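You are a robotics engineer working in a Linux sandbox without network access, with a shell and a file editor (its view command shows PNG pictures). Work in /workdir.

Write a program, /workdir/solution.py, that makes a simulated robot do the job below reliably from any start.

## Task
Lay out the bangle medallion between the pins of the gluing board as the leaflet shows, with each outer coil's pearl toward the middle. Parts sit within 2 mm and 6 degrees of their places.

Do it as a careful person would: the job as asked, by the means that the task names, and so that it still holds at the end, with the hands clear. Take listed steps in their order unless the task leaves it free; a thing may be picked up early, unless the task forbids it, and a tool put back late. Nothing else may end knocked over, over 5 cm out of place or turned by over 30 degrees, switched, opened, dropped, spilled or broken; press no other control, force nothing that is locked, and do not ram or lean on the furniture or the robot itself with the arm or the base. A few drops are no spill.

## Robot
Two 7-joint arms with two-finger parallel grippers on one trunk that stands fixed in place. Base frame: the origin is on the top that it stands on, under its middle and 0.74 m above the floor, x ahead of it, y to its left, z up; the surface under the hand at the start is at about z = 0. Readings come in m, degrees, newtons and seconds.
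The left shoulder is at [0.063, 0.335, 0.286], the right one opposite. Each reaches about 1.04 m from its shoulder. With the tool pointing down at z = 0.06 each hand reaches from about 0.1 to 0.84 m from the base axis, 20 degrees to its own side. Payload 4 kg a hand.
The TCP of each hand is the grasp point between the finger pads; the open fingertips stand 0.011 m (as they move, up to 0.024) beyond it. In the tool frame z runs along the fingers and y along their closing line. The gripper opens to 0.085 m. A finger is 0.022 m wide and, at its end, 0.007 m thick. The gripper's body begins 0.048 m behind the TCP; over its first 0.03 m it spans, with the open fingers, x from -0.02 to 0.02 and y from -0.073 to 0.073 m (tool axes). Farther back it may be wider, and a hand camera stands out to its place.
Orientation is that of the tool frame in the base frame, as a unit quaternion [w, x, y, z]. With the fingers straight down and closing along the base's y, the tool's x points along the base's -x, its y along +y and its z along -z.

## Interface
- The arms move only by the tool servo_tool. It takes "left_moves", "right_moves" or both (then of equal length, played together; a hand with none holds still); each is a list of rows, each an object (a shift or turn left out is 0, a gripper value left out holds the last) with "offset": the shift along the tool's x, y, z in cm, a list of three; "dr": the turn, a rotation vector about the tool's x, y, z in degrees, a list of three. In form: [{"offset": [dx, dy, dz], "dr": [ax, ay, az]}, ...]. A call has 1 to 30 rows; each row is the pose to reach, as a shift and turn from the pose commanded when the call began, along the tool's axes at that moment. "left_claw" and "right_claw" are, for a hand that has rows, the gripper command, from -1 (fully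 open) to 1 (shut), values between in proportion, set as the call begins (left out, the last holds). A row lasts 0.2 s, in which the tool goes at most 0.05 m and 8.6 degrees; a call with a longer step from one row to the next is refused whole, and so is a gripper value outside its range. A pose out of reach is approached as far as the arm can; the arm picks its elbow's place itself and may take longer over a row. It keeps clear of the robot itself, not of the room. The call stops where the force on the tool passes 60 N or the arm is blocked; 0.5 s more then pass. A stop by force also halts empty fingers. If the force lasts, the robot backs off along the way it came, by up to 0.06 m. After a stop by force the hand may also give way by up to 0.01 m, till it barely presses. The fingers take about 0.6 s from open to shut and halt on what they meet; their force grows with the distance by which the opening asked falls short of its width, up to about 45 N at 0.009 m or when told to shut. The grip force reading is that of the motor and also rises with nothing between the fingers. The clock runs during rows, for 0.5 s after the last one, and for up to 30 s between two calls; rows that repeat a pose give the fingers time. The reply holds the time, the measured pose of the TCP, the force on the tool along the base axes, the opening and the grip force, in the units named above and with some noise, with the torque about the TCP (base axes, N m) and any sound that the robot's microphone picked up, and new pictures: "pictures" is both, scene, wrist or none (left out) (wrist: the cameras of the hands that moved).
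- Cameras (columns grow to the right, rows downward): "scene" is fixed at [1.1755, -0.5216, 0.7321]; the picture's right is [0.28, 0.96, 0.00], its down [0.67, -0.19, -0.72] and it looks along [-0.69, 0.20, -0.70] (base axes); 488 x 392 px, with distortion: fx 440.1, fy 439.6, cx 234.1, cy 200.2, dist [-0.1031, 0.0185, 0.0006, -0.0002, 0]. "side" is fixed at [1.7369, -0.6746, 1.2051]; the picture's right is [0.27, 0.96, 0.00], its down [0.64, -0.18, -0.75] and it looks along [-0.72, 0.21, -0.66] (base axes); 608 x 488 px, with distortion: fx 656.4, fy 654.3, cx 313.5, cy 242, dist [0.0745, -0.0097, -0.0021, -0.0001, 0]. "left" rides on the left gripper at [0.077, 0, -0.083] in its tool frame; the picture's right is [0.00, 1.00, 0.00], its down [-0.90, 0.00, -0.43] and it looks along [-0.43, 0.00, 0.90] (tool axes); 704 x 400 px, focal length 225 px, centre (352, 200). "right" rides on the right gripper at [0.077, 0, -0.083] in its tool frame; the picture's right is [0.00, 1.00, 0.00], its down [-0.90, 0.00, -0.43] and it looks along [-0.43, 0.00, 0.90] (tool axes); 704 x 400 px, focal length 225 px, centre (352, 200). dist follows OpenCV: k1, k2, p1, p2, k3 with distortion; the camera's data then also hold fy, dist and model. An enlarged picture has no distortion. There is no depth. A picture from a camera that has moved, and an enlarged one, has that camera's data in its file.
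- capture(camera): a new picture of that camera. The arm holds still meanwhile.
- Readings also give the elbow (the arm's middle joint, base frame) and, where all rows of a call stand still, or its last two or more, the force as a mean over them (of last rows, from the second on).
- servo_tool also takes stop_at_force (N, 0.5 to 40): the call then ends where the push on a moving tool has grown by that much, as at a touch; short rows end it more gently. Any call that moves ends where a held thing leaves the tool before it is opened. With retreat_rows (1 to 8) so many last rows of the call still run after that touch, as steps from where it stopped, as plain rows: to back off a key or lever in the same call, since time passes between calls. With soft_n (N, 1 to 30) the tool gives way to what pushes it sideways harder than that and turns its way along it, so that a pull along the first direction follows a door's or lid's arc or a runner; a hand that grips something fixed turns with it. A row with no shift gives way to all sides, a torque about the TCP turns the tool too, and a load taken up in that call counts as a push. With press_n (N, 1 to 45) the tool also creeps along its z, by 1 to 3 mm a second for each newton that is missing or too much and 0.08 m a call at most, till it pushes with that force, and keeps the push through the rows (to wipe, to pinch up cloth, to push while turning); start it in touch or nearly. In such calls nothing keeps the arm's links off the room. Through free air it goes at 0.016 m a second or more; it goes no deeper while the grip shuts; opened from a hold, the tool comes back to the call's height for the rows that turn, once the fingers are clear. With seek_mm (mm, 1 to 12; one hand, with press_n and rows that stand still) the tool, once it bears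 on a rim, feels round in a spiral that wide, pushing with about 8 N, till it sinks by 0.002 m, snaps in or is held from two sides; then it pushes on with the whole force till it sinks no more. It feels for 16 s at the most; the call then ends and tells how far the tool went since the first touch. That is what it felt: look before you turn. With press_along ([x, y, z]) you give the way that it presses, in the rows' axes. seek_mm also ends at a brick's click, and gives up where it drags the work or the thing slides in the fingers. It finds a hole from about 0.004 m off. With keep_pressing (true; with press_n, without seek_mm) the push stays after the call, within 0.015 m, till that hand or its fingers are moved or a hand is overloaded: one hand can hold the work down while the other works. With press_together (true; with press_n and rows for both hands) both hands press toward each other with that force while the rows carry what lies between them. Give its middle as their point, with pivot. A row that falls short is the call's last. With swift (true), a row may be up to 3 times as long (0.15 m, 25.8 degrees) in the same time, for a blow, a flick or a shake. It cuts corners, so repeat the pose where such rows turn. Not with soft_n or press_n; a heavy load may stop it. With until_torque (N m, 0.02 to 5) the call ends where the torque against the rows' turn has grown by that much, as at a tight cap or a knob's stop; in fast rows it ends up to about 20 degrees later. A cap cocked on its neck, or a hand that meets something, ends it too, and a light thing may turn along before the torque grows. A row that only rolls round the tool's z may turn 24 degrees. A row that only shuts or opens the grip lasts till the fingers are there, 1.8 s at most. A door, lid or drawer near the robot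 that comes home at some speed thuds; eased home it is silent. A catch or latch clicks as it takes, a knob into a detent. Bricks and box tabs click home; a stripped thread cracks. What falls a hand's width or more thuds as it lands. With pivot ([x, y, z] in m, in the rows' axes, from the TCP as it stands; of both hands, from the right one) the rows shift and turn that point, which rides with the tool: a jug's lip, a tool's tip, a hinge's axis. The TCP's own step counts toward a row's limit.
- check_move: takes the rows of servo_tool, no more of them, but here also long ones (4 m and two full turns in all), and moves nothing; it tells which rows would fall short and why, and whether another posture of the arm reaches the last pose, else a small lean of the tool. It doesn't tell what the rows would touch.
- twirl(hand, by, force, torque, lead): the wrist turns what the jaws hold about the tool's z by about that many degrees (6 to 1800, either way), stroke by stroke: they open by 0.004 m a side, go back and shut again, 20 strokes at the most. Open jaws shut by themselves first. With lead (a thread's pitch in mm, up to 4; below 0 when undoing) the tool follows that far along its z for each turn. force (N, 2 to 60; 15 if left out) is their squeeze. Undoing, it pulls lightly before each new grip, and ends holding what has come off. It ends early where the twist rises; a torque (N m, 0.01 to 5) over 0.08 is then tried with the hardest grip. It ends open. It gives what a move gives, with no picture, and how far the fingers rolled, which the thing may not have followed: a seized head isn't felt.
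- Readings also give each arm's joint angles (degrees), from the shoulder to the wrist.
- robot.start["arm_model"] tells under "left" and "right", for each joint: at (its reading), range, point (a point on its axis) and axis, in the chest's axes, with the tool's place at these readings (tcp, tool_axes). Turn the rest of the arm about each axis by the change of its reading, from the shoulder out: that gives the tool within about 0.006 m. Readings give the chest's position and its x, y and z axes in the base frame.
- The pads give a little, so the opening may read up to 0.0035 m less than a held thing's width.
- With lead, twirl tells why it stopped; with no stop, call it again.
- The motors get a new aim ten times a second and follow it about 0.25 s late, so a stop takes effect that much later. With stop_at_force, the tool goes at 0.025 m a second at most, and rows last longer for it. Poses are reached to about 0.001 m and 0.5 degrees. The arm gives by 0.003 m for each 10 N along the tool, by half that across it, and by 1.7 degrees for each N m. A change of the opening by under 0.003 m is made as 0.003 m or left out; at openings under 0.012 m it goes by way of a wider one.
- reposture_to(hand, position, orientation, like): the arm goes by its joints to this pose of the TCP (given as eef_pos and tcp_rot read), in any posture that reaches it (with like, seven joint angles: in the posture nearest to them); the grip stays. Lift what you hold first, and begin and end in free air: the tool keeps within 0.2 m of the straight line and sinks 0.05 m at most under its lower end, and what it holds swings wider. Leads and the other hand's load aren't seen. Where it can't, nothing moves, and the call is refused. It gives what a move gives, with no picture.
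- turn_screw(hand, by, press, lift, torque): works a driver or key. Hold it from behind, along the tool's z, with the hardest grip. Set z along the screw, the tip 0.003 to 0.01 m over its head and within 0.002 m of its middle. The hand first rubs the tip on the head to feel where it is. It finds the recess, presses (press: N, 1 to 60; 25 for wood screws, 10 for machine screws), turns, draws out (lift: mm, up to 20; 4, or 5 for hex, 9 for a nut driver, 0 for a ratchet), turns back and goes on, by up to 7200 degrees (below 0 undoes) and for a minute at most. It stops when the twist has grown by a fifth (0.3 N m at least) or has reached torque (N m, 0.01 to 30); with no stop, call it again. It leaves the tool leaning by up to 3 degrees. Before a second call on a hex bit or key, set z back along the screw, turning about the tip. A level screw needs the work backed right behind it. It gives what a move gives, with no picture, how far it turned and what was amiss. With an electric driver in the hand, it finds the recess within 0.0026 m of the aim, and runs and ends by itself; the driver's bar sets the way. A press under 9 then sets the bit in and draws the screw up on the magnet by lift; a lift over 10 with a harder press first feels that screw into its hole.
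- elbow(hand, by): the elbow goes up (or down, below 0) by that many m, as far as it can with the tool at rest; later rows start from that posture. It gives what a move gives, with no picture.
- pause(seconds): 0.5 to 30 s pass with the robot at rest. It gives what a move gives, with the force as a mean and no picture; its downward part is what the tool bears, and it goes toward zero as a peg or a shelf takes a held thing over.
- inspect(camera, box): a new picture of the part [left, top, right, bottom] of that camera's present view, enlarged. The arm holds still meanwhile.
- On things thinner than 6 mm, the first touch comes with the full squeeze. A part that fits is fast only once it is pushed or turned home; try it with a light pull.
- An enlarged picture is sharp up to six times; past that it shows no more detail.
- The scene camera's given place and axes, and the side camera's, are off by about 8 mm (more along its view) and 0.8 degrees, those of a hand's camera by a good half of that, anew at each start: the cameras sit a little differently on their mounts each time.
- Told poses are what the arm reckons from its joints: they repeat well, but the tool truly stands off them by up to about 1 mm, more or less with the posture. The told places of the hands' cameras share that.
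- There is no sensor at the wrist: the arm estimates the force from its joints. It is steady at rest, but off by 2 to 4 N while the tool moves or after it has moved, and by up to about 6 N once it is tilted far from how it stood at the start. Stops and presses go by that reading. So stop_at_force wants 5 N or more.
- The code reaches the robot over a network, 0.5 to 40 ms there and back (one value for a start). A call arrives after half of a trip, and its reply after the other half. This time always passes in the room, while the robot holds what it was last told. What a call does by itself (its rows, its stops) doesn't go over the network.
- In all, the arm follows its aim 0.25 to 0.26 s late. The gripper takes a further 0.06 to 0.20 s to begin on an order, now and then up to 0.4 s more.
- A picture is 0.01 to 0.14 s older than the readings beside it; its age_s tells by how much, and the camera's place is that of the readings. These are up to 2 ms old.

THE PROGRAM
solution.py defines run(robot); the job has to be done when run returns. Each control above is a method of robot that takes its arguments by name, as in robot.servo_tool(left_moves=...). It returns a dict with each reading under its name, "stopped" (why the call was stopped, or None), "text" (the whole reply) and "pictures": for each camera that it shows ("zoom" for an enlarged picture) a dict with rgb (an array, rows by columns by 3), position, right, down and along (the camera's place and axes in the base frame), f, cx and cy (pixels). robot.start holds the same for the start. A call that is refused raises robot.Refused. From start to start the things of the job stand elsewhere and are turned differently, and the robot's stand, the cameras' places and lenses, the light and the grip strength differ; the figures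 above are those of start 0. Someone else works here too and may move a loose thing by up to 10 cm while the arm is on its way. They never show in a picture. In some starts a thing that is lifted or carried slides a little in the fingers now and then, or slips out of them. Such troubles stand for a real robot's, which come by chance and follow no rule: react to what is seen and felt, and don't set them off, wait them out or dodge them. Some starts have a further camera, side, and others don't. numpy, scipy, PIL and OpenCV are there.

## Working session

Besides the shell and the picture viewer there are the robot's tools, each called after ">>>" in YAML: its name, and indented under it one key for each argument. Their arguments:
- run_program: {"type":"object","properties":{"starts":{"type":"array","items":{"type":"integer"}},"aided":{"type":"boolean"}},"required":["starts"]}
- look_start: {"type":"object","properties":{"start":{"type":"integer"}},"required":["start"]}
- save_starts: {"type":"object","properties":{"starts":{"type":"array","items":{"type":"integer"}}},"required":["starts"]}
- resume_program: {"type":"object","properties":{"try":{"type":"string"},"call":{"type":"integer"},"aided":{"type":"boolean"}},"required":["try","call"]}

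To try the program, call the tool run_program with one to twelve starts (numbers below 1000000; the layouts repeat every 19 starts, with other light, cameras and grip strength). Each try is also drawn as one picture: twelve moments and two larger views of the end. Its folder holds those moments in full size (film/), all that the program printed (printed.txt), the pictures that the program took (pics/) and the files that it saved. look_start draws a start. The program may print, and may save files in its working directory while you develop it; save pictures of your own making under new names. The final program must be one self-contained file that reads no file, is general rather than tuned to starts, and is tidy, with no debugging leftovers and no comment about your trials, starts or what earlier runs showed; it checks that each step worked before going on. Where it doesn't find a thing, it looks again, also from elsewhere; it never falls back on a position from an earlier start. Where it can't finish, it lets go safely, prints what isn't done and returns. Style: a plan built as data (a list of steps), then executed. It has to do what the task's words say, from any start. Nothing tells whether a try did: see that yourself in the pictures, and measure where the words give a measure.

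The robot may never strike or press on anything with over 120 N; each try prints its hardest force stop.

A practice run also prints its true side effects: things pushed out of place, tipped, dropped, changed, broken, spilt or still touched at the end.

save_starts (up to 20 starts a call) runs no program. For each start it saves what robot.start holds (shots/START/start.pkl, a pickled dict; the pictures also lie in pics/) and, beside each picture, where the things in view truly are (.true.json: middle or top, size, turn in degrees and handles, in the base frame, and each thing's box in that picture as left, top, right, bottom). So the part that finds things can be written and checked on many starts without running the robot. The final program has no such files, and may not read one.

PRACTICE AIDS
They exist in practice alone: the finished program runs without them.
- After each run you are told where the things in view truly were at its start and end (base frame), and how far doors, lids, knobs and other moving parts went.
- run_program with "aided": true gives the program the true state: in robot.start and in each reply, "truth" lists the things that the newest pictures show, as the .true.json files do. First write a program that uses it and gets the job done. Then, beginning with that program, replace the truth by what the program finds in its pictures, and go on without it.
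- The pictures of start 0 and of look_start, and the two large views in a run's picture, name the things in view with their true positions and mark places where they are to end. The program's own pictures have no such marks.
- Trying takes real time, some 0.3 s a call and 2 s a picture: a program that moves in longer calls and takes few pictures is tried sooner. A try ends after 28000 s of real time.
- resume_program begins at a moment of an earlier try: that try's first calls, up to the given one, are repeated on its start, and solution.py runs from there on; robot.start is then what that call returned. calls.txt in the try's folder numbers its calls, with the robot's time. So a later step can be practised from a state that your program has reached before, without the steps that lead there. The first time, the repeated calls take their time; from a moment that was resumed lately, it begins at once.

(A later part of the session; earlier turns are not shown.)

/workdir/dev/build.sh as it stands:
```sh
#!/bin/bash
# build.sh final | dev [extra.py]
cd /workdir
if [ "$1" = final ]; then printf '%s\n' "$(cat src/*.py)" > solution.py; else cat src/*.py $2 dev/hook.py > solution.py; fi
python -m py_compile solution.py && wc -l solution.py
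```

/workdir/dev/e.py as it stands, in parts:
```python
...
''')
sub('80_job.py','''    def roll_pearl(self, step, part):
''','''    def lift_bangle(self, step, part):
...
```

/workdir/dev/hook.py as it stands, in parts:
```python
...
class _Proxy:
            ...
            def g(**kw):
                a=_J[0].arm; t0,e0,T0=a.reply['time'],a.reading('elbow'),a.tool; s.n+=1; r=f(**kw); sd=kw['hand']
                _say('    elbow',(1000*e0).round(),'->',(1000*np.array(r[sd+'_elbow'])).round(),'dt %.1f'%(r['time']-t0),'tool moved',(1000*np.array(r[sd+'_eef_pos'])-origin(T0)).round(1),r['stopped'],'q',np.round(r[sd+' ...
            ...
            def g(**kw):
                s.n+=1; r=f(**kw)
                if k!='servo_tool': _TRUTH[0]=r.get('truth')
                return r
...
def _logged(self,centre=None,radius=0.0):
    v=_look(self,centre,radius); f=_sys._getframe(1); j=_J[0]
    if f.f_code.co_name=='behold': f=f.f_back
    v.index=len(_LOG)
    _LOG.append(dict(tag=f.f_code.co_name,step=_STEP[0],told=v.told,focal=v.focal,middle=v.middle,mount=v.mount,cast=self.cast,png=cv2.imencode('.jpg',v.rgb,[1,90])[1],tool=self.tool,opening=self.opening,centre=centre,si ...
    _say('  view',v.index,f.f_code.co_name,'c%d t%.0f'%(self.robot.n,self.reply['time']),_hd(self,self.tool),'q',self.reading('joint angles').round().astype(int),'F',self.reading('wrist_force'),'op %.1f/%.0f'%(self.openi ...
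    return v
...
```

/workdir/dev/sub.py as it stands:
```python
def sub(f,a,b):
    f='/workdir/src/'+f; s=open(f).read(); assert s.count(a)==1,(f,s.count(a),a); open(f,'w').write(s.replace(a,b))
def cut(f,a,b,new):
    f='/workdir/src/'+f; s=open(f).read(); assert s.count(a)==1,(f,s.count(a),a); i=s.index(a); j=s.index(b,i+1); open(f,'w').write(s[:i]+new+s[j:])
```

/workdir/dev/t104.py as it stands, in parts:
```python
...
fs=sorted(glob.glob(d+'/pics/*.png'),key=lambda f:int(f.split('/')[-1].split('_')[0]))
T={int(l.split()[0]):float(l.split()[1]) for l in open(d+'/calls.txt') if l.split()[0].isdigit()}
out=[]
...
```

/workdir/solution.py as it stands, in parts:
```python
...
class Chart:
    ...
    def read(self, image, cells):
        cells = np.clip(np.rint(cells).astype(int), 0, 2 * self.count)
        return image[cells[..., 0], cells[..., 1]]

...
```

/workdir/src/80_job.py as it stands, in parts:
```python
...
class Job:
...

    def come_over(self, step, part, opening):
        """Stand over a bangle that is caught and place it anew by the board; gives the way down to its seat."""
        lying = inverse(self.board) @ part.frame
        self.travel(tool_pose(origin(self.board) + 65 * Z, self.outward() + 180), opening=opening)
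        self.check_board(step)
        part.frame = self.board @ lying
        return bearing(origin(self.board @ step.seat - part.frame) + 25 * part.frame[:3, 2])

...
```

```bash
cd /workdir/dev; python - <<'EOF'
from sub import *
f='/workdir/src/80_job.py'; s=open(f).read(); s=s.replace('come_over','near_bangle'); open(f,'w').write(s)
sub('80_job.py','"""Stand over a bangle that is caught and place it anew by the board; gives the way down to its seat."""','"""Bring the hand over a caught bangle and update its frame by the board; gives the bearing down to its seat."""')
EOF
./build.sh final; cd ..; awk 'length>120{print FILENAME": "FNR": "length}' solution.py; python -m pyflakes solution.py 2>&1 | head; diff dev/final_v4.py solution.py
```

```text
1628 solution.py
python3.13: No module named pyflakes
503c503
<     """The pose of the uppermost of the bangles stacked about a seat, from views on opposite sides; or None."""
---
>     """The pose of a bangle on or over a seat, told from those below it by views from opposite sides; or None."""
505,508c505,510
<     ways = np.arange(6) * 60.0
<     starts = [guess, seat, raised(seat, -3), *(seat @ pose(2 * toward(ways) + 3 * Z, 6 * toward(ways - 90)))]
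<     found = best_fit(fit(views, curves, start, (3, 3, 8, 0.01), (3, 1.6, 1)) for start in starts)
<     return found if found.share > BANGLE.share else None
---
>     starts = [guess, seat]
>     for shift, lean, ways in ((2, 6, np.arange(0, 360, 60)), (6.5, 12, np.arange(0, 360, 36))):
>         starts += list(seat @ pose(shift * toward(ways) + 3 * Z, lean * toward(ways - 90)))
>     fits = [fit(views, curves, start, (3, 3, 8, 0.01), (3, 1.6, 1)) for start in starts]
>     fits = [found for found in fits if origin(found.frame - seat)[2] > -2 and found.share > BANGLE.share]
>     return best_fit(fits) if fits else None
969a972
>         self.pushed = False     # whether its last remedy for a caught bangle was a push
1273a1277,1280
>             if not part and step.kind is BANGLE and apart(lead, self.board @ step.seat) < 9:
>                 # In one view, the bangles below may outshine one that is caught on them.
>                 stacked = Part(BANGLE, lead, traced=True)
>                 part = self.measure(step, stacked) and stacked
1375,1378c1382,1385
<     def free_bangle(self, step, part):
<         """Push a bangle that leans on a pin or a coil from within, up over those below it, till it falls home."""
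<         arm, lying = self.arm, inverse(self.board) @ part.frame
<         self.travel(tool_pose(origin(self.board) + 65 * Z, self.outward() + 180), opening=CENTRE.width + 4.5)
---
>     def near_bangle(self, step, part, opening):
>         """Bring the hand over a caught bangle and update its frame by the board; gives the bearing down to its seat."""
>         lying = inverse(self.board) @ part.frame
>         self.travel(tool_pose(origin(self.board) + 65 * Z, self.outward() + 180), opening=opening)
1380,1381c1387,1393
<         seat, frame = self.board @ step.seat, self.board @ lying
<         downhill = bearing(origin(seat - frame) + 25 * frame[:3, 2])
---
>         part.frame = self.board @ lying
>         return bearing(origin(self.board @ step.seat - part.frame) + 25 * part.frame[:3, 2])
> 
>     def push_bangle(self, step, part):
>         """Push a bangle that leans on a pin or a coil from within, up over those below it, till it falls home."""
>         arm, downhill = self.arm, self.near_bangle(step, part, CENTRE.width + 4.5)
>         lying = inverse(self.board) @ part.frame
1385c1397
<         shift, climb = apart(frame, seat), max(origin(step.seat)[2] + 1 - depth, 0)
---
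>         shift, climb = apart(lying, step.seat), max(origin(step.seat)[2] + 1 - depth, 0)
1394a1407,1424
>     def lift_bangle(self, step, part):
>         """Spread the fingers inside a bangle that is caught, lift it free and set it level on its seat."""
>         spread = 2 * (np.sqrt(BANGLE_BORE ** 2 - PAD_HALF ** 2) - 7)
>         arm, downhill = self.arm, self.near_bangle(step, part, spread - 7)
>         seat = pose(origin(self.board @ step.seat))
>         holds = tool_pose(fingertip(spread) * Z, downhill + np.array([0, 180]))
>         hold = holds[arm.strain(seat @ holds).argmin()]
>         depth = origin(self.board)[2] + max(origin(step.seat)[2] + 1.5, DISC + 3.5)
>         grip = raised(part.frame, depth - origin(part.frame)[2]) @ about(Z, -yaw_of(part.frame)) @ hold
>         self.travel(self.hover(grip))
>         if arm.lower(grip):
>             arm.set_opening(spread + 4)
>             arm.move(raised(arm.aim, 6), pace=3)
>             arm.move(raised(seat @ hold, 8), pace=3)
>             arm.lower(raised(seat @ hold, 1.2))
>             arm.set_opening(spread - 6)
>         arm.move(self.hover(arm.aim), pace=8)
> 
1479c1509,1510
<             self.free_bangle(step, part)
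---
>             self.pushed = not self.pushed and apart(part.frame, self.board @ step.seat) < 4
>             (self.push_bangle if self.pushed else self.lift_bangle)(step, part)
1510c1541,1542
<         self.grips, self.awkward, self.tumbled, setbacks, shaken = [], [], False, 0, False
---
>         self.grips, self.awkward, self.tumbled, self.pushed = [], [], False, False
>         setbacks, shaken = 0, False
```

```bash
cd /workdir; cp solution.py dev/final_v5.py; rm -rf dev/src_066; cp -r src dev/src_066; cat dev/t102.py; cat dev/t103.py
```

```text
import numpy as np
# end truth of run 054 (mm, deg): board | centre | 8 coils (x,y,yaw) | 3 bangles | pearl | ring | pompom
D={91:"497 -451|496 -451|545 -451 1,497 -402 88,531 -485 -44,462 -417 135,496 -499 -88,531 -417 47,462 -486 -138,448 -451 -180|496 -451,497 -451,497 -451|497 -451|434 -514|557 -391",
96:"497 -451|497 -451|545 -451 1,531 -486 -45,496 -500 -91,531 -417 46,462 -485 -136,462 -416 134,496 -403 89,447 -451 180|497 -451,496 -451,496 -451|497 -452|433 -514|557 -391",
97:"496 -451|496 -451|545 -451 1,531 -416 46,532 -487 -44,496 -402 92,462 -486 -137,447 -451 180,496 -500 -91,462 -416 133|496 -452,496 -450,497 -451|497 -452|434 -514|557 -390",
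98:"496 -451|496 -451|545 -451 0,531 -416 46,496 -500 -89,531 -486 -45,461 -486 -137,462 -416 134,497 -402 90,448 -451 -179|496 -451,496 -452,497 -451|497 -452|434 -514|558 -391",
99:"497 -451|497 -451|545 -450 -1,462 -416 134,532 -486 -44,497 -402 92,462 -486 -135,531 -416 48,497 -500 -91,448 -451 180|497 -452,496 -452,497 -450|497 -451|434 -513|556 -391",
100:"521 425|521 424|522 473 87,520 376 -91,556 460 45,487 459 135,571 425 0,487 391 -136,556 390 -47,473 424 179|522 425,522 425,521 425|521 424|584 362|461 486",
101:"532 -486|531 -486|566 -521 -43,498 -451 134,533 -536 -89,581 -485 -1,497 -521 -136,567 -451 45,532 -437 90,482 -486 -179|533 -485,532 -486,532 -485|532 -487|469 -549|593 -426",
102:"497 -451|497 -450|546 -450 4,532 -416 44,531 -486 -44,462 -416 135,462 -485 -137,448 -450 180,497 -401 90,497 -499 -89|496 -450,497 -450,497 -451|497 -451|434 -514|558 -390",
103:"487 461|486 461|486 510 92,486 412 -90,535 461 0,521 496 45,522 426 -47,452 426 -137,437 461 178,452 496 136|487 462,487 460,487 460|486 461|549 399|426 522",
104:"497 -451|497 -451|531 -416 49,546 -451 2,496 -501 -91,531 -486 -43,448 -452 -179,496 -402 90,462 -486 -138,462 -416 135|497 -451,497 -450,497 -452|496 -450|433 -514|556 -391",
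105:"497 -451|497 -451|531 -416 46,448 -450 180,545 -451 1,532 -485 -44,462 -485 -136,496 -402 90,496 -500 -91,462 -416 135|497 -451,496 -450,497 -451|497 -452|434 -513|557 -390",
106:"497 -451|496 -452|531 -416 45,447 -451 180,496 -500 -90,546 -451 -2,461 -486 -136,497 -402 93,532 -486 -45,462 -416 134|496 -451,498 -451,496 -451|497 -452|434 -514|557 -390"}
u=lambda a:np.array([np.cos(np.radians(a)),np.sin(np.radians(a))])
for s,t in D.items():
    b,c,co,ba,pe,ri,po=[np.array([[float(x) for x in r.split()] for r in g.split(',')]) for g in t.split('|')]
    b=b[0]; post=-135 if b[1]<0 else -45; n=lambda v:np.linalg.norm(v,axis=-1).max()
    ang=np.round(np.degrees(np.arctan2(*(co[:,:2]-b).T[::-1]))/45)*45
    print(s,'slots',len(set(ang%360)),'centre %.1f coil %.1f yaw %.0f bangle %.1f pearl %.1f ring %.1f pompom %.1f'%(n(c-b),n(co[:,:2]-b-49.1*u(ang).T),np.abs((co[:,2]-ang+180)%360-180).max(),n(ba-b),n(pe-b),n(ri-b-88.9*u(post)),n(po-b+85.6*u(post))))
from env import *
def pic(f):
    j=json.load(open(f[:-4]+'.json')); return View(dict(j,rgb=cv2.imread(f)[...,::-1]))
tiles=[]
for s in [91]+list(range(96,107)):
    fs=sorted(glob.glob(f'/workdir/runs/054_start{s}/pics/*.png'),key=lambda f:int(f.split('/')[-1].split('_')[0]))
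    c={100:(521.5,425),103:(486.6,461),101:(532,-486)}.get(s,(496.5,-451)); c=np.array([*c,25.])
    best=None
    for f in fs[-32:]:
        v=pic(f); P=c+np.vstack([66*toward(np.arange(0,360,30.)),[0,0,0]]); u=v.pixels(P)
        inside=((u>0)&(u<[704,400])).all(1).sum(); down=unit(origin(v.camera)-c)[2]
        sc=inside+3*down
        if best is None or sc>=best[0]: best=(sc,v,u[-1])
    im=cv2.resize(best[1].rgb,(528,300),interpolation=cv2.INTER_AREA).copy()
    cv2.putText(im,str(s),(5,22),0,0.7,(0,0,255),2); tiles.append(im)
cv2.imwrite('a.png',np.vstack([np.hstack(tiles[i:i+3]) for i in range(0,12,3)])[...,::-1])
fs=sorted(glob.glob('/workdir/runs/054_start96/pics/*.png'),key=lambda f:int(f.split('/')[-1].split('_')[0]))
L=[cv2.resize(cv2.imread(f),(528,300),interpolation=cv2.INTER_AREA) for f in fs[-14:-2]]
cv2.imwrite('b.png',np.vstack([np.hstack(L[i:i+3]) for i in range(0,12,3)]))
```

>>> run_program:
  starts: [124,125,126,127,128,129,130,131,132,133,134,135]

```text
start 124: the program ran to its end; ended at 614 s after 601 calls; force stops 0; side effects: none; picture: runs/066_start124/film.png
truly, at the start (base frame, m): pink centre piece middle [0.558, -0.229, 0.006], turned -35.0 degrees; pearl coil middle [0.692, -0.42, 0.005], turned -40.0 degrees; pearl coil middle [0.729, -0.579, 0.005], turned -172.0 degrees; pearl coil middle [0.659, -0.467, 0.005], turned -168.0 degrees; pearl coil middle [0.623, -0.519, 0.005], turned -18.0 degrees; pearl coil middle [0.556, -0.554, 0.005], turned 67.0 degrees; pearl coil middle [0.609, -0.603, 0.005], turned -81.0 degrees; pearl coil middle [0.527, -0.612, 0.005], turned 138.0 degrees; pearl coil middle [0.563, -0.663, 0.005], turned -21.0 degrees; thin bangle middle [0.419, -0.197, 0.018],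 turned 136.0 degrees; thin bangle middle [0.351, -0.268, 0.018], turned 136.0 degrees; thin bangle middle [0.283, -0.338, 0.018], turned 136.0 degrees; loose pearl middle [0.45, -0.282, 0.017], turned 114.0 degrees; hanging ring middle [0.233, -0.26, 0.004], turned 72.0 degrees; tight pompom middle [0.332, -0.439, 0.017], turned 86.0 degrees; gluing board middle [0.497, -0.451, 0.016], turned 135.0 degrees
truly, at the end (base frame, m): pink centre piece middle [0.496, -0.451, 0.024], turned -57.0 degrees; pearl coil middle [0.53, -0.416, 0.023], turned 45.0 degrees; pearl coil middle [0.447, -0.45, 0.023], turned -180.0 degrees; pearl coil middle [0.546, -0.451, 0.023], turned -1.0 degrees; pearl coil middle [0.531, -0.486, 0.023], turned -46.0 degrees; pearl coil middle [0.461, -0.485, 0.023], turned -135.0 degrees; pearl coil middle [0.496, -0.402, 0.023], turned 92.0 degrees; pearl coil middle [0.496, -0.499, 0.023], turned -90.0 degrees; pearl coil middle [0.461, -0.416, 0.023], turned 135.0 degrees; thin bangle middle [0.496, -0.451, 0.027], turned 98.0 degrees; thin bangle middle [0.495, -0.45, 0.021], turned 105.0 degrees; thin bangle middle [0.497, -0.451, 0.024], turned 144.0 degrees; loose pearl middle [0.496, -0.452, 0.024], turned 92.0 degrees; hanging ring middle [0.433, -0.514, 0.022], turned 42.0 degrees; tight pompom middle [0.557, -0.39, 0.035], turned 101.0 degrees; gluing board middle [0.496, -0.451, 0.016], turned 135.0 degrees
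coil 4: it doesn't lie on its seat yet.
bangle 1: it doesn't lie on its seat yet.
The medallion is laid out.

start 125: the program ran to its end; ended at 557 s after 546 calls; force stops 0; side effects: none; picture: runs/066_start125/film.png
truly, at the start (base frame, m): pink centre piece middle [0.527, -0.203, 0.006], turned 21.0 degrees; pearl coil middle [0.656, -0.368, 0.005], turned -49.0 degrees; pearl coil middle [0.729, -0.577, 0.005], turned 153.0 degrees; pearl coil middle [0.61, -0.5, 0.005], turned -151.0 degrees; pearl coil middle [0.667, -0.471, 0.005], turned -59.0 degrees; pearl coil middle [0.559, -0.562, 0.005], turned 82.0 degrees; pearl coil middle [0.635, -0.59, 0.005], turned -71.0 degrees; pearl coil middle [0.522, -0.622, 0.005], turned 154.0 degrees; pearl coil middle [0.56, -0.666, 0.005], turned 21.0 degrees; thin bangle middle [0.395, -0.19, 0.018], turned 138.0 degrees; thin bangle middle [0.33, -0.263, 0.018], turned 138.0 degrees; thin bangle middle [0.264, -0.336, 0.018], turned 138.0 degrees; loose pearl middle [0.405, -0.292, 0.017], turned 162.0 degrees; hanging ring middle [0.368, -0.37, 0.004], turned 143.0 degrees; tight pompom middle [0.326, -0.426, 0.017], turned -29.0 degrees; medallion leaflet middle [0.307, -0.685, 0.133], turned 149.0 degrees
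truly, at the end (base frame, m): pink centre piece middle [0.496, -0.452, 0.024], turned -9.0 degrees; pearl coil middle [0.545, -0.451, 0.023], turned 2.0 degrees; pearl coil middle [0.447, -0.451, 0.023], turned 180.0 degrees; pearl coil middle [0.497, -0.501, 0.023], turned -91.0 degrees; pearl coil middle [0.531, -0.486, 0.023], turned -46.0 degrees; pearl coil middle [0.461, -0.486, 0.023], turned -136.0 degrees; pearl coil middle [0.531, -0.416, 0.023], turned 44.0 degrees; pearl coil middle [0.497, -0.402, 0.023], turned 89.0 degrees; pearl coil middle [0.462, -0.416, 0.023], turned 134.0 degrees; thin bangle middle [0.497, -0.452, 0.027], turned 100.0 degrees; thin bangle middle [0.496, -0.451, 0.021], turned 108.0 degrees; thin bangle middle [0.497, -0.451, 0.024], turned 117.0 degrees; loose pearl middle [0.498, -0.451, 0.024], turned 139.0 degrees; hanging ring middle [0.434, -0.514, 0.022], turned 121.0 degrees; tight pompom middle [0.558, -0.391, 0.035], turned -27.0 degrees; gluing board middle [0.496, -0.451, 0.016], turned 135.0 degrees
bangle 1: it doesn't lie on its seat yet.
bangle 2: it doesn't lie on its seat yet.
The medallion is laid out.

start 126: the program ran to its end; ended at 562 s after 538 calls; force stops 0; side effects: none; picture: runs/066_start126/film.png
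truly, at the start (base frame, m): pink centre piece middle [0.517, -0.244, 0.006], turned 138.0 degrees; pearl coil middle [0.686, -0.434, 0.005], turned -24.0 degrees; pearl coil middle [0.731, -0.476, 0.005], turned 153.0 degrees; pearl coil middle [0.605, -0.515, 0.005], turned -144.0 degrees; pearl coil middle [0.699, -0.522, 0.005], turned 1.0 degrees; pearl coil middle [0.559, -0.551, 0.005], turned 72.0 degrees; pearl coil middle [0.615, -0.609, 0.005], turned -106.0 degrees; pearl coil middle [0.45, -0.641, 0.005], turned 172.0 degrees; pearl coil middle [0.561, -0.703, 0.005], turned 141.0 degrees; thin bangle middle [0.395, -0.183, 0.018], turned 132.0 degrees; thin bangle middle [0.323, -0.249, 0.018], turned 132.0 degrees; thin bangle middle [0.25, -0.315, 0.018], turned 132.0 degrees; loose pearl middle [0.46, -0.31, 0.017], turned 111.0 degrees; hanging ring middle [0.384, -0.328, 0.004], turned 38.0 degrees; tight pompom middle [0.335, -0.531, 0.017], turned 115.0 degrees; gluing board middle [0.497, -0.451, 0.016], turned 135.0 degrees
truly, at the end (base frame, m): pink centre piece middle [0.496, -0.45, 0.024], turned 115.0 degrees; pearl coil middle [0.545, -0.451, 0.023], turned -2.0 degrees; pearl coil middle [0.462, -0.416, 0.023], turned 137.0 degrees; pearl coil middle [0.496, -0.501, 0.023], turned -90.0 degrees; pearl coil middle [0.531, -0.416, 0.023], turned 42.0 degrees; pearl coil middle [0.461, -0.486, 0.023], turned -136.0 degrees; pearl coil middle [0.531, -0.486, 0.023], turned -43.0 degrees; pearl coil middle [0.497, -0.402, 0.023], turned 89.0 degrees; pearl coil middle [0.447, -0.451, 0.023], turned 179.0 degrees; thin bangle middle [0.497, -0.451, 0.027], turned 94.0 degrees; thin bangle middle [0.497, -0.451, 0.021], turned 102.0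 degrees; thin bangle middle [0.497, -0.451, 0.024], turned 109.0 degrees; loose pearl middle [0.498, -0.452, 0.024], turned 96.0 degrees; hanging ring middle [0.434, -0.514, 0.022], turned 7.0 degrees; tight pompom middle [0.557, -0.39, 0.035], turned 147.0 degrees; gluing board middle [0.497, -0.451, 0.016], turned 135.0 degrees
coil 1: it can't be set down as it is held.
bangle 2: it doesn't lie on its seat yet.
The medallion is laid out.

start 127: the program ran to its end; ended at 600 s after 591 calls; force stops 0; side effects: none; picture: runs/066_start127/film.png
truly, at the start (base frame, m): pink centre piece middle [0.438, -0.264, 0.006], turned -53.0 degrees; pearl coil middle [0.701, -0.418, 0.005], turned -41.0 degrees; pearl coil middle [0.757, -0.529, 0.005], turned 163.0 degrees; pearl coil middle [0.67, -0.485, 0.005], turned -152.0 degrees; pearl coil middle [0.626, -0.516, 0.005], turned -37.0 degrees; pearl coil middle [0.562, -0.559, 0.005], turned 61.0 degrees; pearl coil middle [0.67, -0.581, 0.005], turned -88.0 degrees; pearl coil middle [0.614, -0.618, 0.005], turned 123.0 degrees; pearl coil middle [0.525, -0.664, 0.005], turned 21.0 degrees; thin bangle middle [0.375, -0.196, 0.018], turned 133.0 degrees; thin bangle middle [0.303, -0.263, 0.018], turned 133.0 degrees; thin bangle middle [0.232, -0.33, 0.018], turned 133.0 degrees; loose pearl middle [0.387, -0.344, 0.017], turned 141.0 degrees; hanging ring middle [0.611, -0.302, 0.004], turned 98.0 degrees; tight pompom middle [0.268, -0.422, 0.017], turned 110.0 degrees; gluing board middle [0.497, -0.451, 0.016], turned 135.0 degrees
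truly, at the end (base frame, m): pink centre piece middle [0.497, -0.45, 0.024], turned -76.0 degrees; pearl coil middle [0.546, -0.451, 0.023], turned 2.0 degrees; pearl coil middle [0.447, -0.45, 0.023], turned 180.0 degrees; pearl coil middle [0.531, -0.485, 0.023], turned -45.0 degrees; pearl coil middle [0.496, -0.499, 0.023], turned -90.0 degrees; pearl coil middle [0.461, -0.486, 0.023], turned -136.0 degrees; pearl coil middle [0.532, -0.417, 0.024], turned 45.0 degrees; pearl coil middle [0.496, -0.402, 0.023], turned 89.0 degrees; pearl coil middle [0.462, -0.416, 0.023], turned 134.0 degrees; thin bangle middle [0.498, -0.451, 0.024], turned 94.0 degrees; thin bangle middle [0.497, -0.451, 0.021], turned 101.0 degrees; thin bangle middle [0.497, -0.45, 0.027], turned 110.0 degrees; loose pearl middle [0.496, -0.451, 0.024], turned 126.0 degrees; hanging ring middle [0.434, -0.514, 0.022], turned 60.0 degrees; tight pompom middle [0.558, -0.391, 0.035], turned 133.0 degrees; gluing board middle [0.497, -0.451, 0.016], turned 135.0 degrees
coil 7: it doesn't lie on its seat yet.
bangle 3: it doesn't lie on its seat yet.
The medallion is laid out.

start 128: the program ran to its end; ended at 561 s after 553 calls; force stops 0; side effects: none; picture: runs/066_start128/film.png
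truly, at the start (base frame, m): pink centre piece middle [0.478, -0.255, 0.006], turned -59.0 degrees; pearl coil middle [0.705, -0.439, 0.005], turned -35.0 degrees; pearl coil middle [0.685, -0.622, 0.005], turned -158.0 degrees; pearl coil middle [0.618, -0.527, 0.005], turned -145.0 degrees; pearl coil middle [0.705, -0.516, 0.005], turned -29.0 degrees; pearl coil middle [0.565, -0.551, 0.005], turned 79.0 degrees; pearl coil middle [0.637, -0.586, 0.005], turned -84.0 degrees; pearl coil middle [0.488, -0.649, 0.005], turned 121.0 degrees; pearl coil middle [0.418, -0.624, 0.005], turned 21.0 degrees; thin bangle middle [0.342, -0.233, 0.018], turned 139.0 degrees; thin bangle middle [0.277, -0.307, 0.018], turned 139.0 degrees; thin bangle middle [0.213, -0.38, 0.018], turned 139.0 degrees; loose pearl middle [0.445, -0.339, 0.017], turned 135.0 degrees; hanging ring middle [0.369, -0.362, 0.004], turned 43.0 degrees; tight pompom middle [0.325, -0.53, 0.017], turned 144.0 degrees; medallion leaflet middle [0.272, -0.701, 0.133], turned 134.0 degrees
truly, at the end (base frame, m): pink centre piece middle [0.496, -0.451, 0.024], turned -82.0 degrees; pearl coil middle [0.546, -0.451, 0.023], turned 4.0 degrees; pearl coil middle [0.447, -0.451, 0.023], turned -179.0 degrees; pearl coil middle [0.496, -0.5, 0.023], turned -91.0 degrees; pearl coil middle [0.531, -0.416, 0.023], turned 49.0 degrees; pearl coil middle [0.461, -0.485, 0.023], turned -138.0 degrees; pearl coil middle [0.531, -0.486, 0.023], turned -45.0 degrees; pearl coil middle [0.462, -0.416, 0.023], turned 134.0 degrees; pearl coil middle [0.497, -0.402, 0.023], turned 89.0 degrees; thin bangle middle [0.497, -0.451, 0.024], turned 102.0 degrees; thin bangle middle [0.497, -0.451, 0.021],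 turned 108.0 degrees; thin bangle middle [0.496, -0.451, 0.027], turned 116.0 degrees; loose pearl middle [0.496, -0.453, 0.024], turned 119.0 degrees; hanging ring middle [0.434, -0.514, 0.022], turned 20.0 degrees; tight pompom middle [0.557, -0.39, 0.035], turned 174.0 degrees; gluing board middle [0.496, -0.451, 0.016], turned 135.0 degrees
coil 4: it doesn't lie on its seat yet.
coil 5: it doesn't lie on its seat yet.
bangle 1: it doesn't lie on its seat yet.
The medallion is laid out.

start 129: the program ran to its end; ended at 584 s after 565 calls; force stops 0; side effects: none; picture: runs/066_start129/film.png
truly, at the start (base frame, m): pink centre piece middle [0.473, -0.239, 0.006], turned 173.0 degrees; pearl coil middle [0.662, -0.47, 0.005], turned -61.0 degrees; pearl coil middle [0.741, -0.489, 0.005], turned -166.0 degrees; pearl coil middle [0.626, -0.512, 0.005], turned -122.0 degrees; pearl coil middle [0.718, -0.549, 0.005], turned 6.0 degrees; pearl coil middle [0.575, -0.548, 0.005], turned 84.0 degrees; pearl coil middle [0.647, -0.595, 0.005], turned -110.0 degrees; pearl coil middle [0.526, -0.593, 0.005], turned 118.0 degrees; pearl coil middle [0.589, -0.689, 0.005], turned 28.0 degrees; thin bangle middle [0.373, -0.186, 0.018], turned 138.0 degrees; thin bangle middle [0.307, -0.259, 0.018], turned 138.0 degrees; thin bangle middle [0.241, -0.331, 0.018], turned 138.0 degrees; loose pearl middle [0.417, -0.342, 0.017], turned 131.0 degrees; hanging ring middle [0.31, -0.396, 0.004], turned 135.0 degrees; tight pompom middle [0.219, -0.45, 0.017], turned -161.0 degrees; medallion leaflet middle [0.325, -0.711, 0.133], turned 131.0 degrees
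truly, at the end (base frame, m): pink centre piece middle [0.497, -0.45, 0.024], turned 143.0 degrees; pearl coil middle [0.545, -0.45, 0.023], turned -1.0 degrees; pearl coil middle [0.497, -0.402, 0.023], turned 89.0 degrees; pearl coil middle [0.531, -0.485, 0.023], turned -44.0 degrees; pearl coil middle [0.462, -0.416, 0.023], turned 136.0 degrees; pearl coil middle [0.462, -0.486, 0.023], turned -135.0 degrees; pearl coil middle [0.531, -0.416, 0.023], turned 46.0 degrees; pearl coil middle [0.496, -0.5, 0.023], turned -90.0 degrees; pearl coil middle [0.448, -0.451, 0.023], turned -178.0 degrees; thin bangle middle [0.497, -0.451, 0.027], turned 99.0 degrees; thin bangle middle [0.496, -0.452, 0.021], turned 93.0 degrees; thin bangle middle [0.497, -0.451, 0.024], turned 116.0 degrees; loose pearl middle [0.497, -0.452, 0.024], turned 117.0 degrees; hanging ring middle [0.434, -0.515, 0.022], turned 120.0 degrees; tight pompom middle [0.557, -0.391, 0.035], turned -111.0 degrees; gluing board middle [0.497, -0.451, 0.016], turned 135.0 degrees
bangle 1: it doesn't lie on its seat yet.
pompom: it doesn't lie on its seat yet.
The medallion is laid out.

start 130: the program ran to its end; ended at 818 s after 520 calls; force stops 0; side effects: none; picture: runs/066_start130/film.png
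truly, at the start (base frame, m): pink centre piece middle [0.507, -0.239, 0.006], turned 144.0 degrees; pearl coil middle [0.7, -0.413, 0.005], turned -72.0 degrees; pearl coil middle [0.74, -0.483, 0.005], turned 176.0 degrees; pearl coil middle [0.63, -0.503, 0.005], turned -142.0 degrees; pearl coil middle [0.685, -0.55, 0.005], turned -27.0 degrees; pearl coil middle [0.584, -0.557, 0.005], turned 48.0 degrees; pearl coil middle [0.636, -0.604, 0.005], turned -100.0 degrees; pearl coil middle [0.497, -0.633, 0.005], turned 159.0 degrees; pearl coil middle [0.56, -0.615, 0.005], turned 21.0 degrees; thin bangle middle [0.385, -0.196, 0.018], turned 131.0 degrees; thin bangle middle [0.311, -0.261, 0.018], turned 131.0 degrees; thin bangle middle [0.238, -0.326, 0.018], turned 131.0 degrees; loose pearl middle [0.375, -0.298, 0.017], turned 136.0 degrees; hanging ring middle [0.401, -0.358, 0.004], turned -160.0 degrees; tight pompom middle [0.422, -0.267, 0.017], turned 41.0 degrees; medallion leaflet middle [0.313, -0.698, 0.133], turned 139.0 degrees
truly, at the end (base frame, m): pink centre piece middle [0.497, -0.451, 0.024], turned 122.0 degrees; pearl coil middle [0.545, -0.451, 0.023], turned -1.0 degrees; pearl coil middle [0.462, -0.416, 0.023], turned 135.0 degrees; pearl coil middle [0.531, -0.486, 0.023], turned -44.0 degrees; pearl coil middle [0.532, -0.417, 0.023], turned 47.0 degrees; pearl coil middle [0.563, -0.543, 0.005], turned -40.0 degrees; pearl coil middle [0.497, -0.402, 0.023], turned 89.0 degrees; pearl coil middle [0.462, -0.485, 0.023], turned -137.0 degrees; pearl coil middle [0.497, -0.5, 0.023], turned -89.0 degrees; thin bangle middle [0.385, -0.196, 0.018], turned 131.0 degrees; thin bangle middle [0.311, -0.261, 0.018], turned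 131.0 degrees; thin bangle middle [0.238, -0.326, 0.018], turned 131.0 degrees; loose pearl middle [0.375, -0.298, 0.017], turned 136.0 degrees; hanging ring middle [0.401, -0.358, 0.004], turned -160.0 degrees; tight pompom middle [0.462, -0.312, 0.017], turned 40.0 degrees; gluing board middle [0.497, -0.451, 0.016], turned 135.0 degrees
coil 1: the arm stopped short (stopped in row 1 (right hand): the held thing left the tool; the commanded pose is now the measured one).
coil 8: it is no longer where it was.
coil 8: the fingers closed on nothing.
coil 8: it is no longer where it was.
coil 8: it is no longer where it was.
coil 8: it is no longer where it was.
coil 8: it is no longer where it was.
coil 8: it is no longer where it was.
coil 8: it is no longer where it was.
coil 8: it is no longer where it was.
coil 8: it is no longer where it was.
Stopping: the coil 8 can't be laid.
Not done, or not seen to be: coil 8, bangle 1, bangle 2, bangle 3, pearl, hanging ring, pompom.

start 131: the program ran to its end; ended at 521 s after 514 calls; force stops 0; side effects: none; picture: runs/066_start131/film.png
truly, at the start (base frame, m): pink centre piece middle [0.574, -0.249, 0.006], turned -141.0 degrees; pearl coil middle [0.695, -0.412, 0.005], turned -20.0 degrees; pearl coil middle [0.748, -0.526, 0.005], turned 145.0 degrees; pearl coil middle [0.621, -0.532, 0.005], turned -139.0 degrees; pearl coil middle [0.687, -0.514, 0.005], turned -20.0 degrees; pearl coil middle [0.561, -0.56, 0.005], turned 70.0 degrees; pearl coil middle [0.506, -0.665, 0.005], turned -101.0 degrees; pearl coil middle [0.525, -0.597, 0.005], turned 147.0 degrees; pearl coil middle [0.647, -0.58, 0.005], turned 46.0 degrees; thin bangle middle [0.417, -0.195, 0.018], turned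 134.0 degrees; thin bangle middle [0.346, -0.263, 0.018], turned 134.0 degrees; thin bangle middle [0.275, -0.33, 0.018], turned 134.0 degrees; loose pearl middle [0.445, -0.253, 0.017], turned 44.0 degrees; hanging ring middle [0.332, -0.167, 0.004], turned -59.0 degrees; tight pompom middle [0.313, -0.427, 0.017], turned 123.0 degrees; gluing board middle [0.496, -0.451, 0.016], turned 135.0 degrees
truly, at the end (base frame, m): pink centre piece middle [0.496, -0.451, 0.024], turned -162.0 degrees; pearl coil middle [0.531, -0.416, 0.023], turned 45.0 degrees; pearl coil middle [0.447, -0.451, 0.023], turned -180.0 degrees; pearl coil middle [0.53, -0.486, 0.023], turned -44.0 degrees; pearl coil middle [0.545, -0.451, 0.023], turned 3.0 degrees; pearl coil middle [0.461, -0.486, 0.023], turned -136.0 degrees; pearl coil middle [0.462, -0.416, 0.023], turned 135.0 degrees; pearl coil middle [0.496, -0.501, 0.023], turned -91.0 degrees; pearl coil middle [0.497, -0.402, 0.023], turned 90.0 degrees; thin bangle middle [0.496, -0.451, 0.027], turned 97.0 degrees; thin bangle middle [0.496, -0.45, 0.021], turned 104.0 degrees; thin bangle middle [0.496, -0.45, 0.024], turned 103.0 degrees; loose pearl middle [0.496, -0.452, 0.024], turned 21.0 degrees; hanging ring middle [0.433, -0.514, 0.022], turned -119.0 degrees; tight pompom middle [0.557, -0.39, 0.035], turned 139.0 degrees; gluing board middle [0.496, -0.451, 0.016], turned 135.0 degrees
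bangle 2: it doesn't lie on its seat yet.
The medallion is laid out.

start 132: the program ran to its end; ended at 557 s after 529 calls; force stops 0; side effects: none; picture: runs/066_start132/film.png
truly, at the start (base frame, m): pink centre piece middle [0.306, 0.448, 0.006], turned -119.0 degrees; pearl coil middle [0.404, 0.621, 0.005], turned 23.0 degrees; pearl coil middle [0.532, 0.678, 0.005], turned -133.0 degrees; pearl coil middle [0.536, 0.587, 0.005], turned -40.0 degrees; pearl coil middle [0.601, 0.669, 0.005], turned 47.0 degrees; pearl coil middle [0.501, 0.627, 0.005], turned -165.0 degrees; pearl coil middle [0.6, 0.557, 0.005], turned -16.0 degrees; pearl coil middle [0.668, 0.484, 0.005], turned -135.0 degrees; pearl coil middle [0.672, 0.566, 0.005], turned 97.0 degrees; thin bangle middle [0.237, 0.339, 0.018], turned -134.0 degrees; thin bangle middle [0.307, 0.271, 0.018], turned -134.0 degrees; thin bangle middle [0.377, 0.202, 0.018], turned -134.0 degrees; loose pearl middle [0.323, 0.351, 0.017], turned -162.0 degrees; hanging ring middle [0.39, 0.379, 0.004], turned -51.0 degrees; tight pompom middle [0.461, 0.247, 0.017], turned -20.0 degrees; gluing board middle [0.487, 0.461, 0.016], turned -135.0 degrees
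truly, at the end (base frame, m): pink centre piece middle [0.486, 0.461, 0.024], turned -125.0 degrees; pearl coil middle [0.486, 0.51, 0.023], turned 92.0 degrees; pearl coil middle [0.452, 0.496, 0.023], turned 135.0 degrees; pearl coil middle [0.535, 0.461, 0.023], turned 3.0 degrees; pearl coil middle [0.486, 0.413, 0.023], turned -89.0 degrees; pearl coil middle [0.521, 0.496, 0.023], turned 46.0 degrees; pearl coil middle [0.521, 0.427, 0.023], turned -44.0 degrees; pearl coil middle [0.437, 0.461, 0.023], turned 178.0 degrees; pearl coil middle [0.451, 0.427, 0.023], turned -135.0 degrees; thin bangle middle [0.487, 0.461, 0.024], turned -103.0 degrees; thin bangle middle [0.487, 0.461, 0.021], turned -104.0 degrees; thin bangle middle [0.487, 0.461, 0.027], turned -99.0 degrees; loose pearl middle [0.487, 0.462, 0.024], turned -148.0 degrees; hanging ring middle [0.549, 0.399, 0.022], turned -29.0 degrees; tight pompom middle [0.426, 0.521, 0.035], turned 18.0 degrees; gluing board middle [0.487, 0.461, 0.016], turned -135.0 degrees
bangle 1: it doesn't lie on its seat yet.
The medallion is laid out.

start 133: the program ran to its end; ended at 900 s after 816 calls; force stops 0; side effects: none; picture: runs/066_start133/film.png
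truly, at the start (base frame, m): pink centre piece middle [0.549, -0.249, 0.006], turned -138.0 degrees; pearl coil middle [0.689, -0.446, 0.005], turned -61.0 degrees; pearl coil middle [0.734, -0.521, 0.005], turned 164.0 degrees; pearl coil middle [0.627, -0.505, 0.005], turned -111.0 degrees; pearl coil middle [0.676, -0.568, 0.005], turned -42.0 degrees; pearl coil middle [0.57, -0.546, 0.005], turned 76.0 degrees; pearl coil middle [0.6, -0.595, 0.005], turned -76.0 degrees; pearl coil middle [0.532, -0.61, 0.005], turned 139.0 degrees; pearl coil middle [0.667, -0.643, 0.005], turned 58.0 degrees; thin bangle middle [0.416, -0.162, 0.018], turned 138.0 degrees; thin bangle middle [0.35, -0.234, 0.018], turned 138.0 degrees; thin bangle middle [0.284, -0.306, 0.018], turned 138.0 degrees; loose pearl middle [0.464, -0.318, 0.017], turned 162.0 degrees; hanging ring middle [0.372, -0.367, 0.004], turned 129.0 degrees; tight pompom middle [0.156, -0.417, 0.017], turned -93.0 degrees; gluing board middle [0.497, -0.451, 0.016], turned 135.0 degrees
truly, at the end (base frame, m): pink centre piece middle [0.496, -0.45, 0.024], turned -161.0 degrees; pearl coil middle [0.546, -0.45, 0.023], turned 2.0 degrees; pearl coil middle [0.462, -0.415, 0.023], turned 133.0 degrees; pearl coil middle [0.532, -0.485, 0.023], turned -43.0 degrees; pearl coil middle [0.497, -0.4, 0.023], turned 89.0 degrees; pearl coil middle [0.462, -0.484, 0.023], turned -137.0 degrees; pearl coil middle [0.532, -0.415, 0.023], turned 46.0 degrees; pearl coil middle [0.496, -0.499, 0.023], turned -89.0 degrees; pearl coil middle [0.448, -0.449, 0.023], turned 180.0 degrees; thin bangle middle [0.498, -0.451, 0.027], turned 104.0 degrees; thin bangle middle [0.496, -0.451, 0.024], turned 107.0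 degrees; thin bangle middle [0.496, -0.451, 0.021], turned 106.0 degrees; loose pearl middle [0.497, -0.449, 0.024], turned 147.0 degrees; hanging ring middle [0.434, -0.512, 0.022], turned 116.0 degrees; tight pompom middle [0.557, -0.388, 0.035], turned -100.0 degrees; gluing board middle [0.497, -0.45, 0.016], turned 135.0 degrees
coil 3: it is no longer where it was.
coil 6: the arm stopped short (stopped in row 8 (right hand): the held thing left the tool; the commanded pose is now the measured one).
coil 6: it isn't to be seen in the fingers.
coil 6: it isn't to be seen in the fingers.
coil 6: it isn't to be seen in the fingers.
coil 6: the fingers closed on nothing.
coil 6: it isn't to be seen in the fingers.
coil 6: it isn't to be seen in the fingers.
coil 6: it doesn't lie on its seat yet.
bangle 1: it doesn't lie on its seat yet.
bangle 3: it doesn't lie on its seat yet.
The medallion is laid out.

start 134: the program ran to its end; ended at 708 s after 682 calls; force stops 0; side effects: none; picture: runs/066_start134/film.png
truly, at the start (base frame, m): pink centre piece middle [0.471, -0.198, 0.006], turned -44.0 degrees; pearl coil middle [0.626, -0.338, 0.005], turned -53.0 degrees; pearl coil middle [0.658, -0.469, 0.005], turned 154.0 degrees; pearl coil middle [0.626, -0.521, 0.005], turned -130.0 degrees; pearl coil middle [0.735, -0.457, 0.005], turned -51.0 degrees; pearl coil middle [0.564, -0.565, 0.005], turned 78.0 degrees; pearl coil middle [0.624, -0.606, 0.005], turned -108.0 degrees; pearl coil middle [0.518, -0.627, 0.005], turned 147.0 degrees; pearl coil middle [0.682, -0.566, 0.005], turned 64.0 degrees; thin bangle middle [0.347, -0.234, 0.018], turned 138.0 degrees; thin bangle middle [0.281, -0.306, 0.018], turned 138.0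 degrees; thin bangle middle [0.215, -0.379, 0.018], turned 138.0 degrees; loose pearl middle [0.468, -0.291, 0.017], turned 144.0 degrees; hanging ring middle [0.387, -0.317, 0.004], turned 105.0 degrees; tight pompom middle [0.304, -0.405, 0.017], turned -93.0 degrees; medallion leaflet middle [0.223, -0.666, 0.133], turned 137.0 degrees
truly, at the end (base frame, m): pink centre piece middle [0.497, -0.452, 0.024], turned -74.0 degrees; pearl coil middle [0.53, -0.416, 0.023], turned 44.0 degrees; pearl coil middle [0.546, -0.451, 0.023], turned 2.0 degrees; pearl coil middle [0.531, -0.485, 0.024], turned -45.0 degrees; pearl coil middle [0.448, -0.451, 0.023], turned -180.0 degrees; pearl coil middle [0.462, -0.485, 0.023], turned -137.0 degrees; pearl coil middle [0.496, -0.402, 0.023], turned 89.0 degrees; pearl coil middle [0.496, -0.5, 0.023], turned -90.0 degrees; pearl coil middle [0.462, -0.416, 0.023], turned 134.0 degrees; thin bangle middle [0.496, -0.451, 0.024], turned 107.0 degrees; thin bangle middle [0.496, -0.451, 0.021], turned 122.0 degrees; thin bangle middle [0.496, -0.451, 0.027], turned 130.0 degrees; loose pearl middle [0.496, -0.451, 0.024], turned 122.0 degrees; hanging ring middle [0.434, -0.514, 0.022], turned 75.0 degrees; tight pompom middle [0.556, -0.392, 0.035], turned -96.0 degrees; gluing board middle [0.497, -0.451, 0.016], turned 135.0 degrees
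pearl: it doesn't lie on its seat yet.
pompom: the board isn't where it was.
pompom: the board's marks can't be made out.
pompom: the board's marks can't be made out.
pompom: the board's marks can't be made out.
pompom: the board's marks can't be made out.
pompom: the board's marks can't be made out.
pompom: the board's marks can't be made out.
The medallion is laid out.

start 135: the program ran to its end; ended at 582 s after 543 calls; force stops 0; side effects: none; picture: runs/066_start135/film.png
truly, at the start (base frame, m): pink centre piece middle [0.563, -0.248, 0.006], turned -111.0 degrees; pearl coil middle [0.675, -0.386, 0.005], turned -74.0 degrees; pearl coil middle [0.7, -0.515, 0.005], turned 136.0 degrees; pearl coil middle [0.656, -0.462, 0.005], turned -155.0 degrees; pearl coil middle [0.687, -0.573, 0.005], turned -49.0 degrees; pearl coil middle [0.589, -0.551, 0.005], turned 69.0 degrees; pearl coil middle [0.637, -0.639, 0.005], turned -81.0 degrees; pearl coil middle [0.488, -0.639, 0.005], turned 132.0 degrees; pearl coil middle [0.53, -0.664, 0.005], turned 39.0 degrees; thin bangle middle [0.37, -0.241, 0.018], turned 133.0 degrees; thin bangle middle [0.299, -0.308, 0.018], turned 133.0 degrees; thin bangle middle [0.227, -0.375, 0.018], turned 133.0 degrees; loose pearl middle [0.475, -0.284, 0.017], turned 138.0 degrees; hanging ring middle [0.401, -0.363, 0.004], turned 168.0 degrees; tight pompom middle [0.314, -0.538, 0.017], turned 159.0 degrees; gluing board middle [0.497, -0.451, 0.016], turned 135.0 degrees
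truly, at the end (base frame, m): pink centre piece middle [0.497, -0.451, 0.024], turned -133.0 degrees; pearl coil middle [0.546, -0.451, 0.023], turned -2.0 degrees; pearl coil middle [0.532, -0.416, 0.023], turned 46.0 degrees; pearl coil middle [0.531, -0.486, 0.023], turned -46.0 degrees; pearl coil middle [0.496, -0.402, 0.023], turned 92.0 degrees; pearl coil middle [0.462, -0.486, 0.023], turned -137.0 degrees; pearl coil middle [0.447, -0.451, 0.023], turned 180.0 degrees; pearl coil middle [0.496, -0.5, 0.023], turned -91.0 degrees; pearl coil middle [0.462, -0.416, 0.023], turned 136.0 degrees; thin bangle middle [0.496, -0.452, 0.024], turned 102.0 degrees; thin bangle middle [0.498, -0.451, 0.021], turned 110.0 degrees; thin bangle middle [0.497, -0.451, 0.027], turned 104.0 degrees; loose pearl middle [0.496, -0.452, 0.024], turned 115.0 degrees; hanging ring middle [0.434, -0.514, 0.022], turned 137.0 degrees; tight pompom middle [0.557, -0.39, 0.035], turned -171.0 degrees; gluing board middle [0.497, -0.451, 0.016], turned 135.0 degrees
bangle 1: it doesn't lie on its seat yet.
The medallion is laid out.
```

```bash
cd /workdir/dev; cat > t110.py <<'EOF'
from env import *
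run,a,b=sys.argv[1],int(sys.argv[2]),int(sys.argv[3]); cols=int(sys.argv[4]) if len(sys.argv)>4 else 5; step=int(sys.argv[5]) if len(sys.argv)>5 else 1
d='/workdir/runs/'+run
fs=sorted(glob.glob(d+'/pics/*.png'),key=lambda f:int(f.split('/')[-1].split('_')[0]))
T={int(l.split()[0]):float(l.split()[1]) for l in open(d+'/calls.txt') if l.split()[0].isdigit()}
L=[]; w=1500//cols; h=w*400//704
for f in [f for f in fs if a<=int(f.split('/')[-1].split('_')[0])<=b][::step]:
    n=int(f.split('/')[-1].split('_')[0]); im=cv2.resize(cv2.imread(f),(w,h),interpolation=cv2.INTER_AREA)
    cv2.putText(im,'%d t%.0f'%(n,T.get(n,0)),(3,14),0,0.5,(0,0,255),2); L.append(im)
while len(L)%cols: L.append(0*L[0])
cv2.imwrite('a.png',np.vstack([np.hstack(L[i:i+cols]) for i in range(0,len(L),cols)])); print(len(L))
EOF
python t110.py 066_start130 240 335 6
```

```text
36
```

View /workdir/dev/a.png

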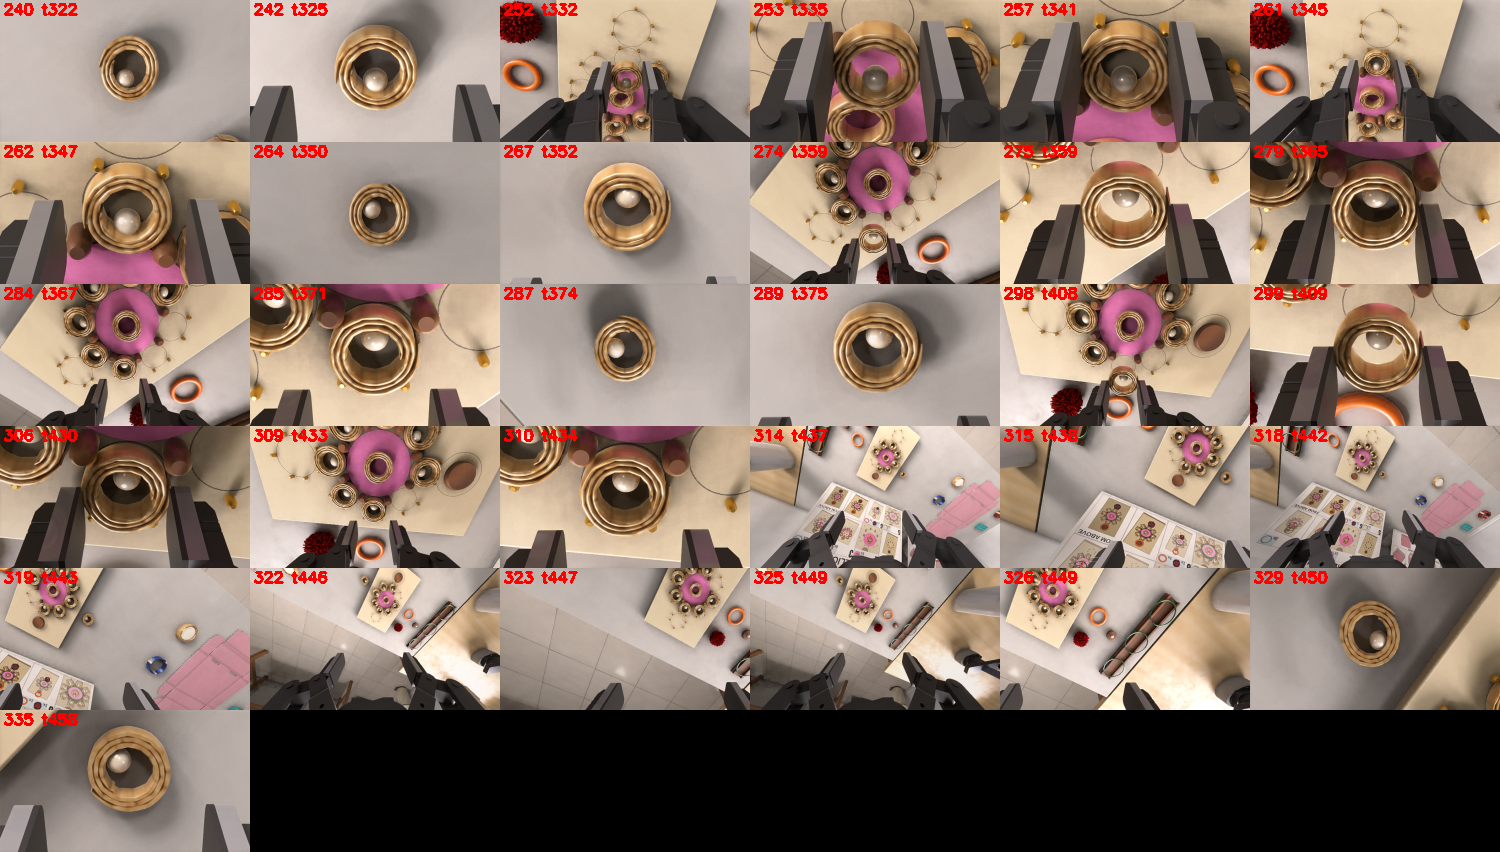

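```bash
cd /workdir/dev; ls ../runs/066_start130/pics | grep png | sort -n | awk -F_ '$1>=329' | head -30 | tr '\n' ' '; python - <<'EOF'
import cv2,glob,numpy as np
d='/workdir/runs/066_start130/pics/'
f=lambda n:cv2.imread(glob.glob(d+'%03d_*.png'%n)[0])
fs=sorted(glob.glob(d+'*.png'),key=lambda f:int(f.split('/')[-1].split('_')[0]))
L=[cv2.imread(g) for g in fs if int(g.split('/')[-1].split('_')[0])>335][:3]
c=lambda im:im[:,152:552]
cv2.imwrite('a.png',np.vstack([np.hstack([c(f(289)),c(f(329)),c(f(335))]),np.hstack([c(x) for x in L])]))
EOF
```

```text
329_zoom.png 335_zoom.png 339_zoom.png 341_zoom.png 344_zoom.png 359_zoom.png 362_right.png 363_zoom.png 365_right.png 366_zoom.png 370_right.png 371_zoom.png 373_right.png 374_zoom.png 376_zoom.png 379_zoom.png 383_zoom.png 386_right.png 387_zoom.png 389_right.png 390_zoom.png 393_right.png 394_zoom.png 396_right.png 397_zoom.png 400_zoom.png 402_zoom.png 406_zoom.png 410_right.png 411_zoom.png 
```

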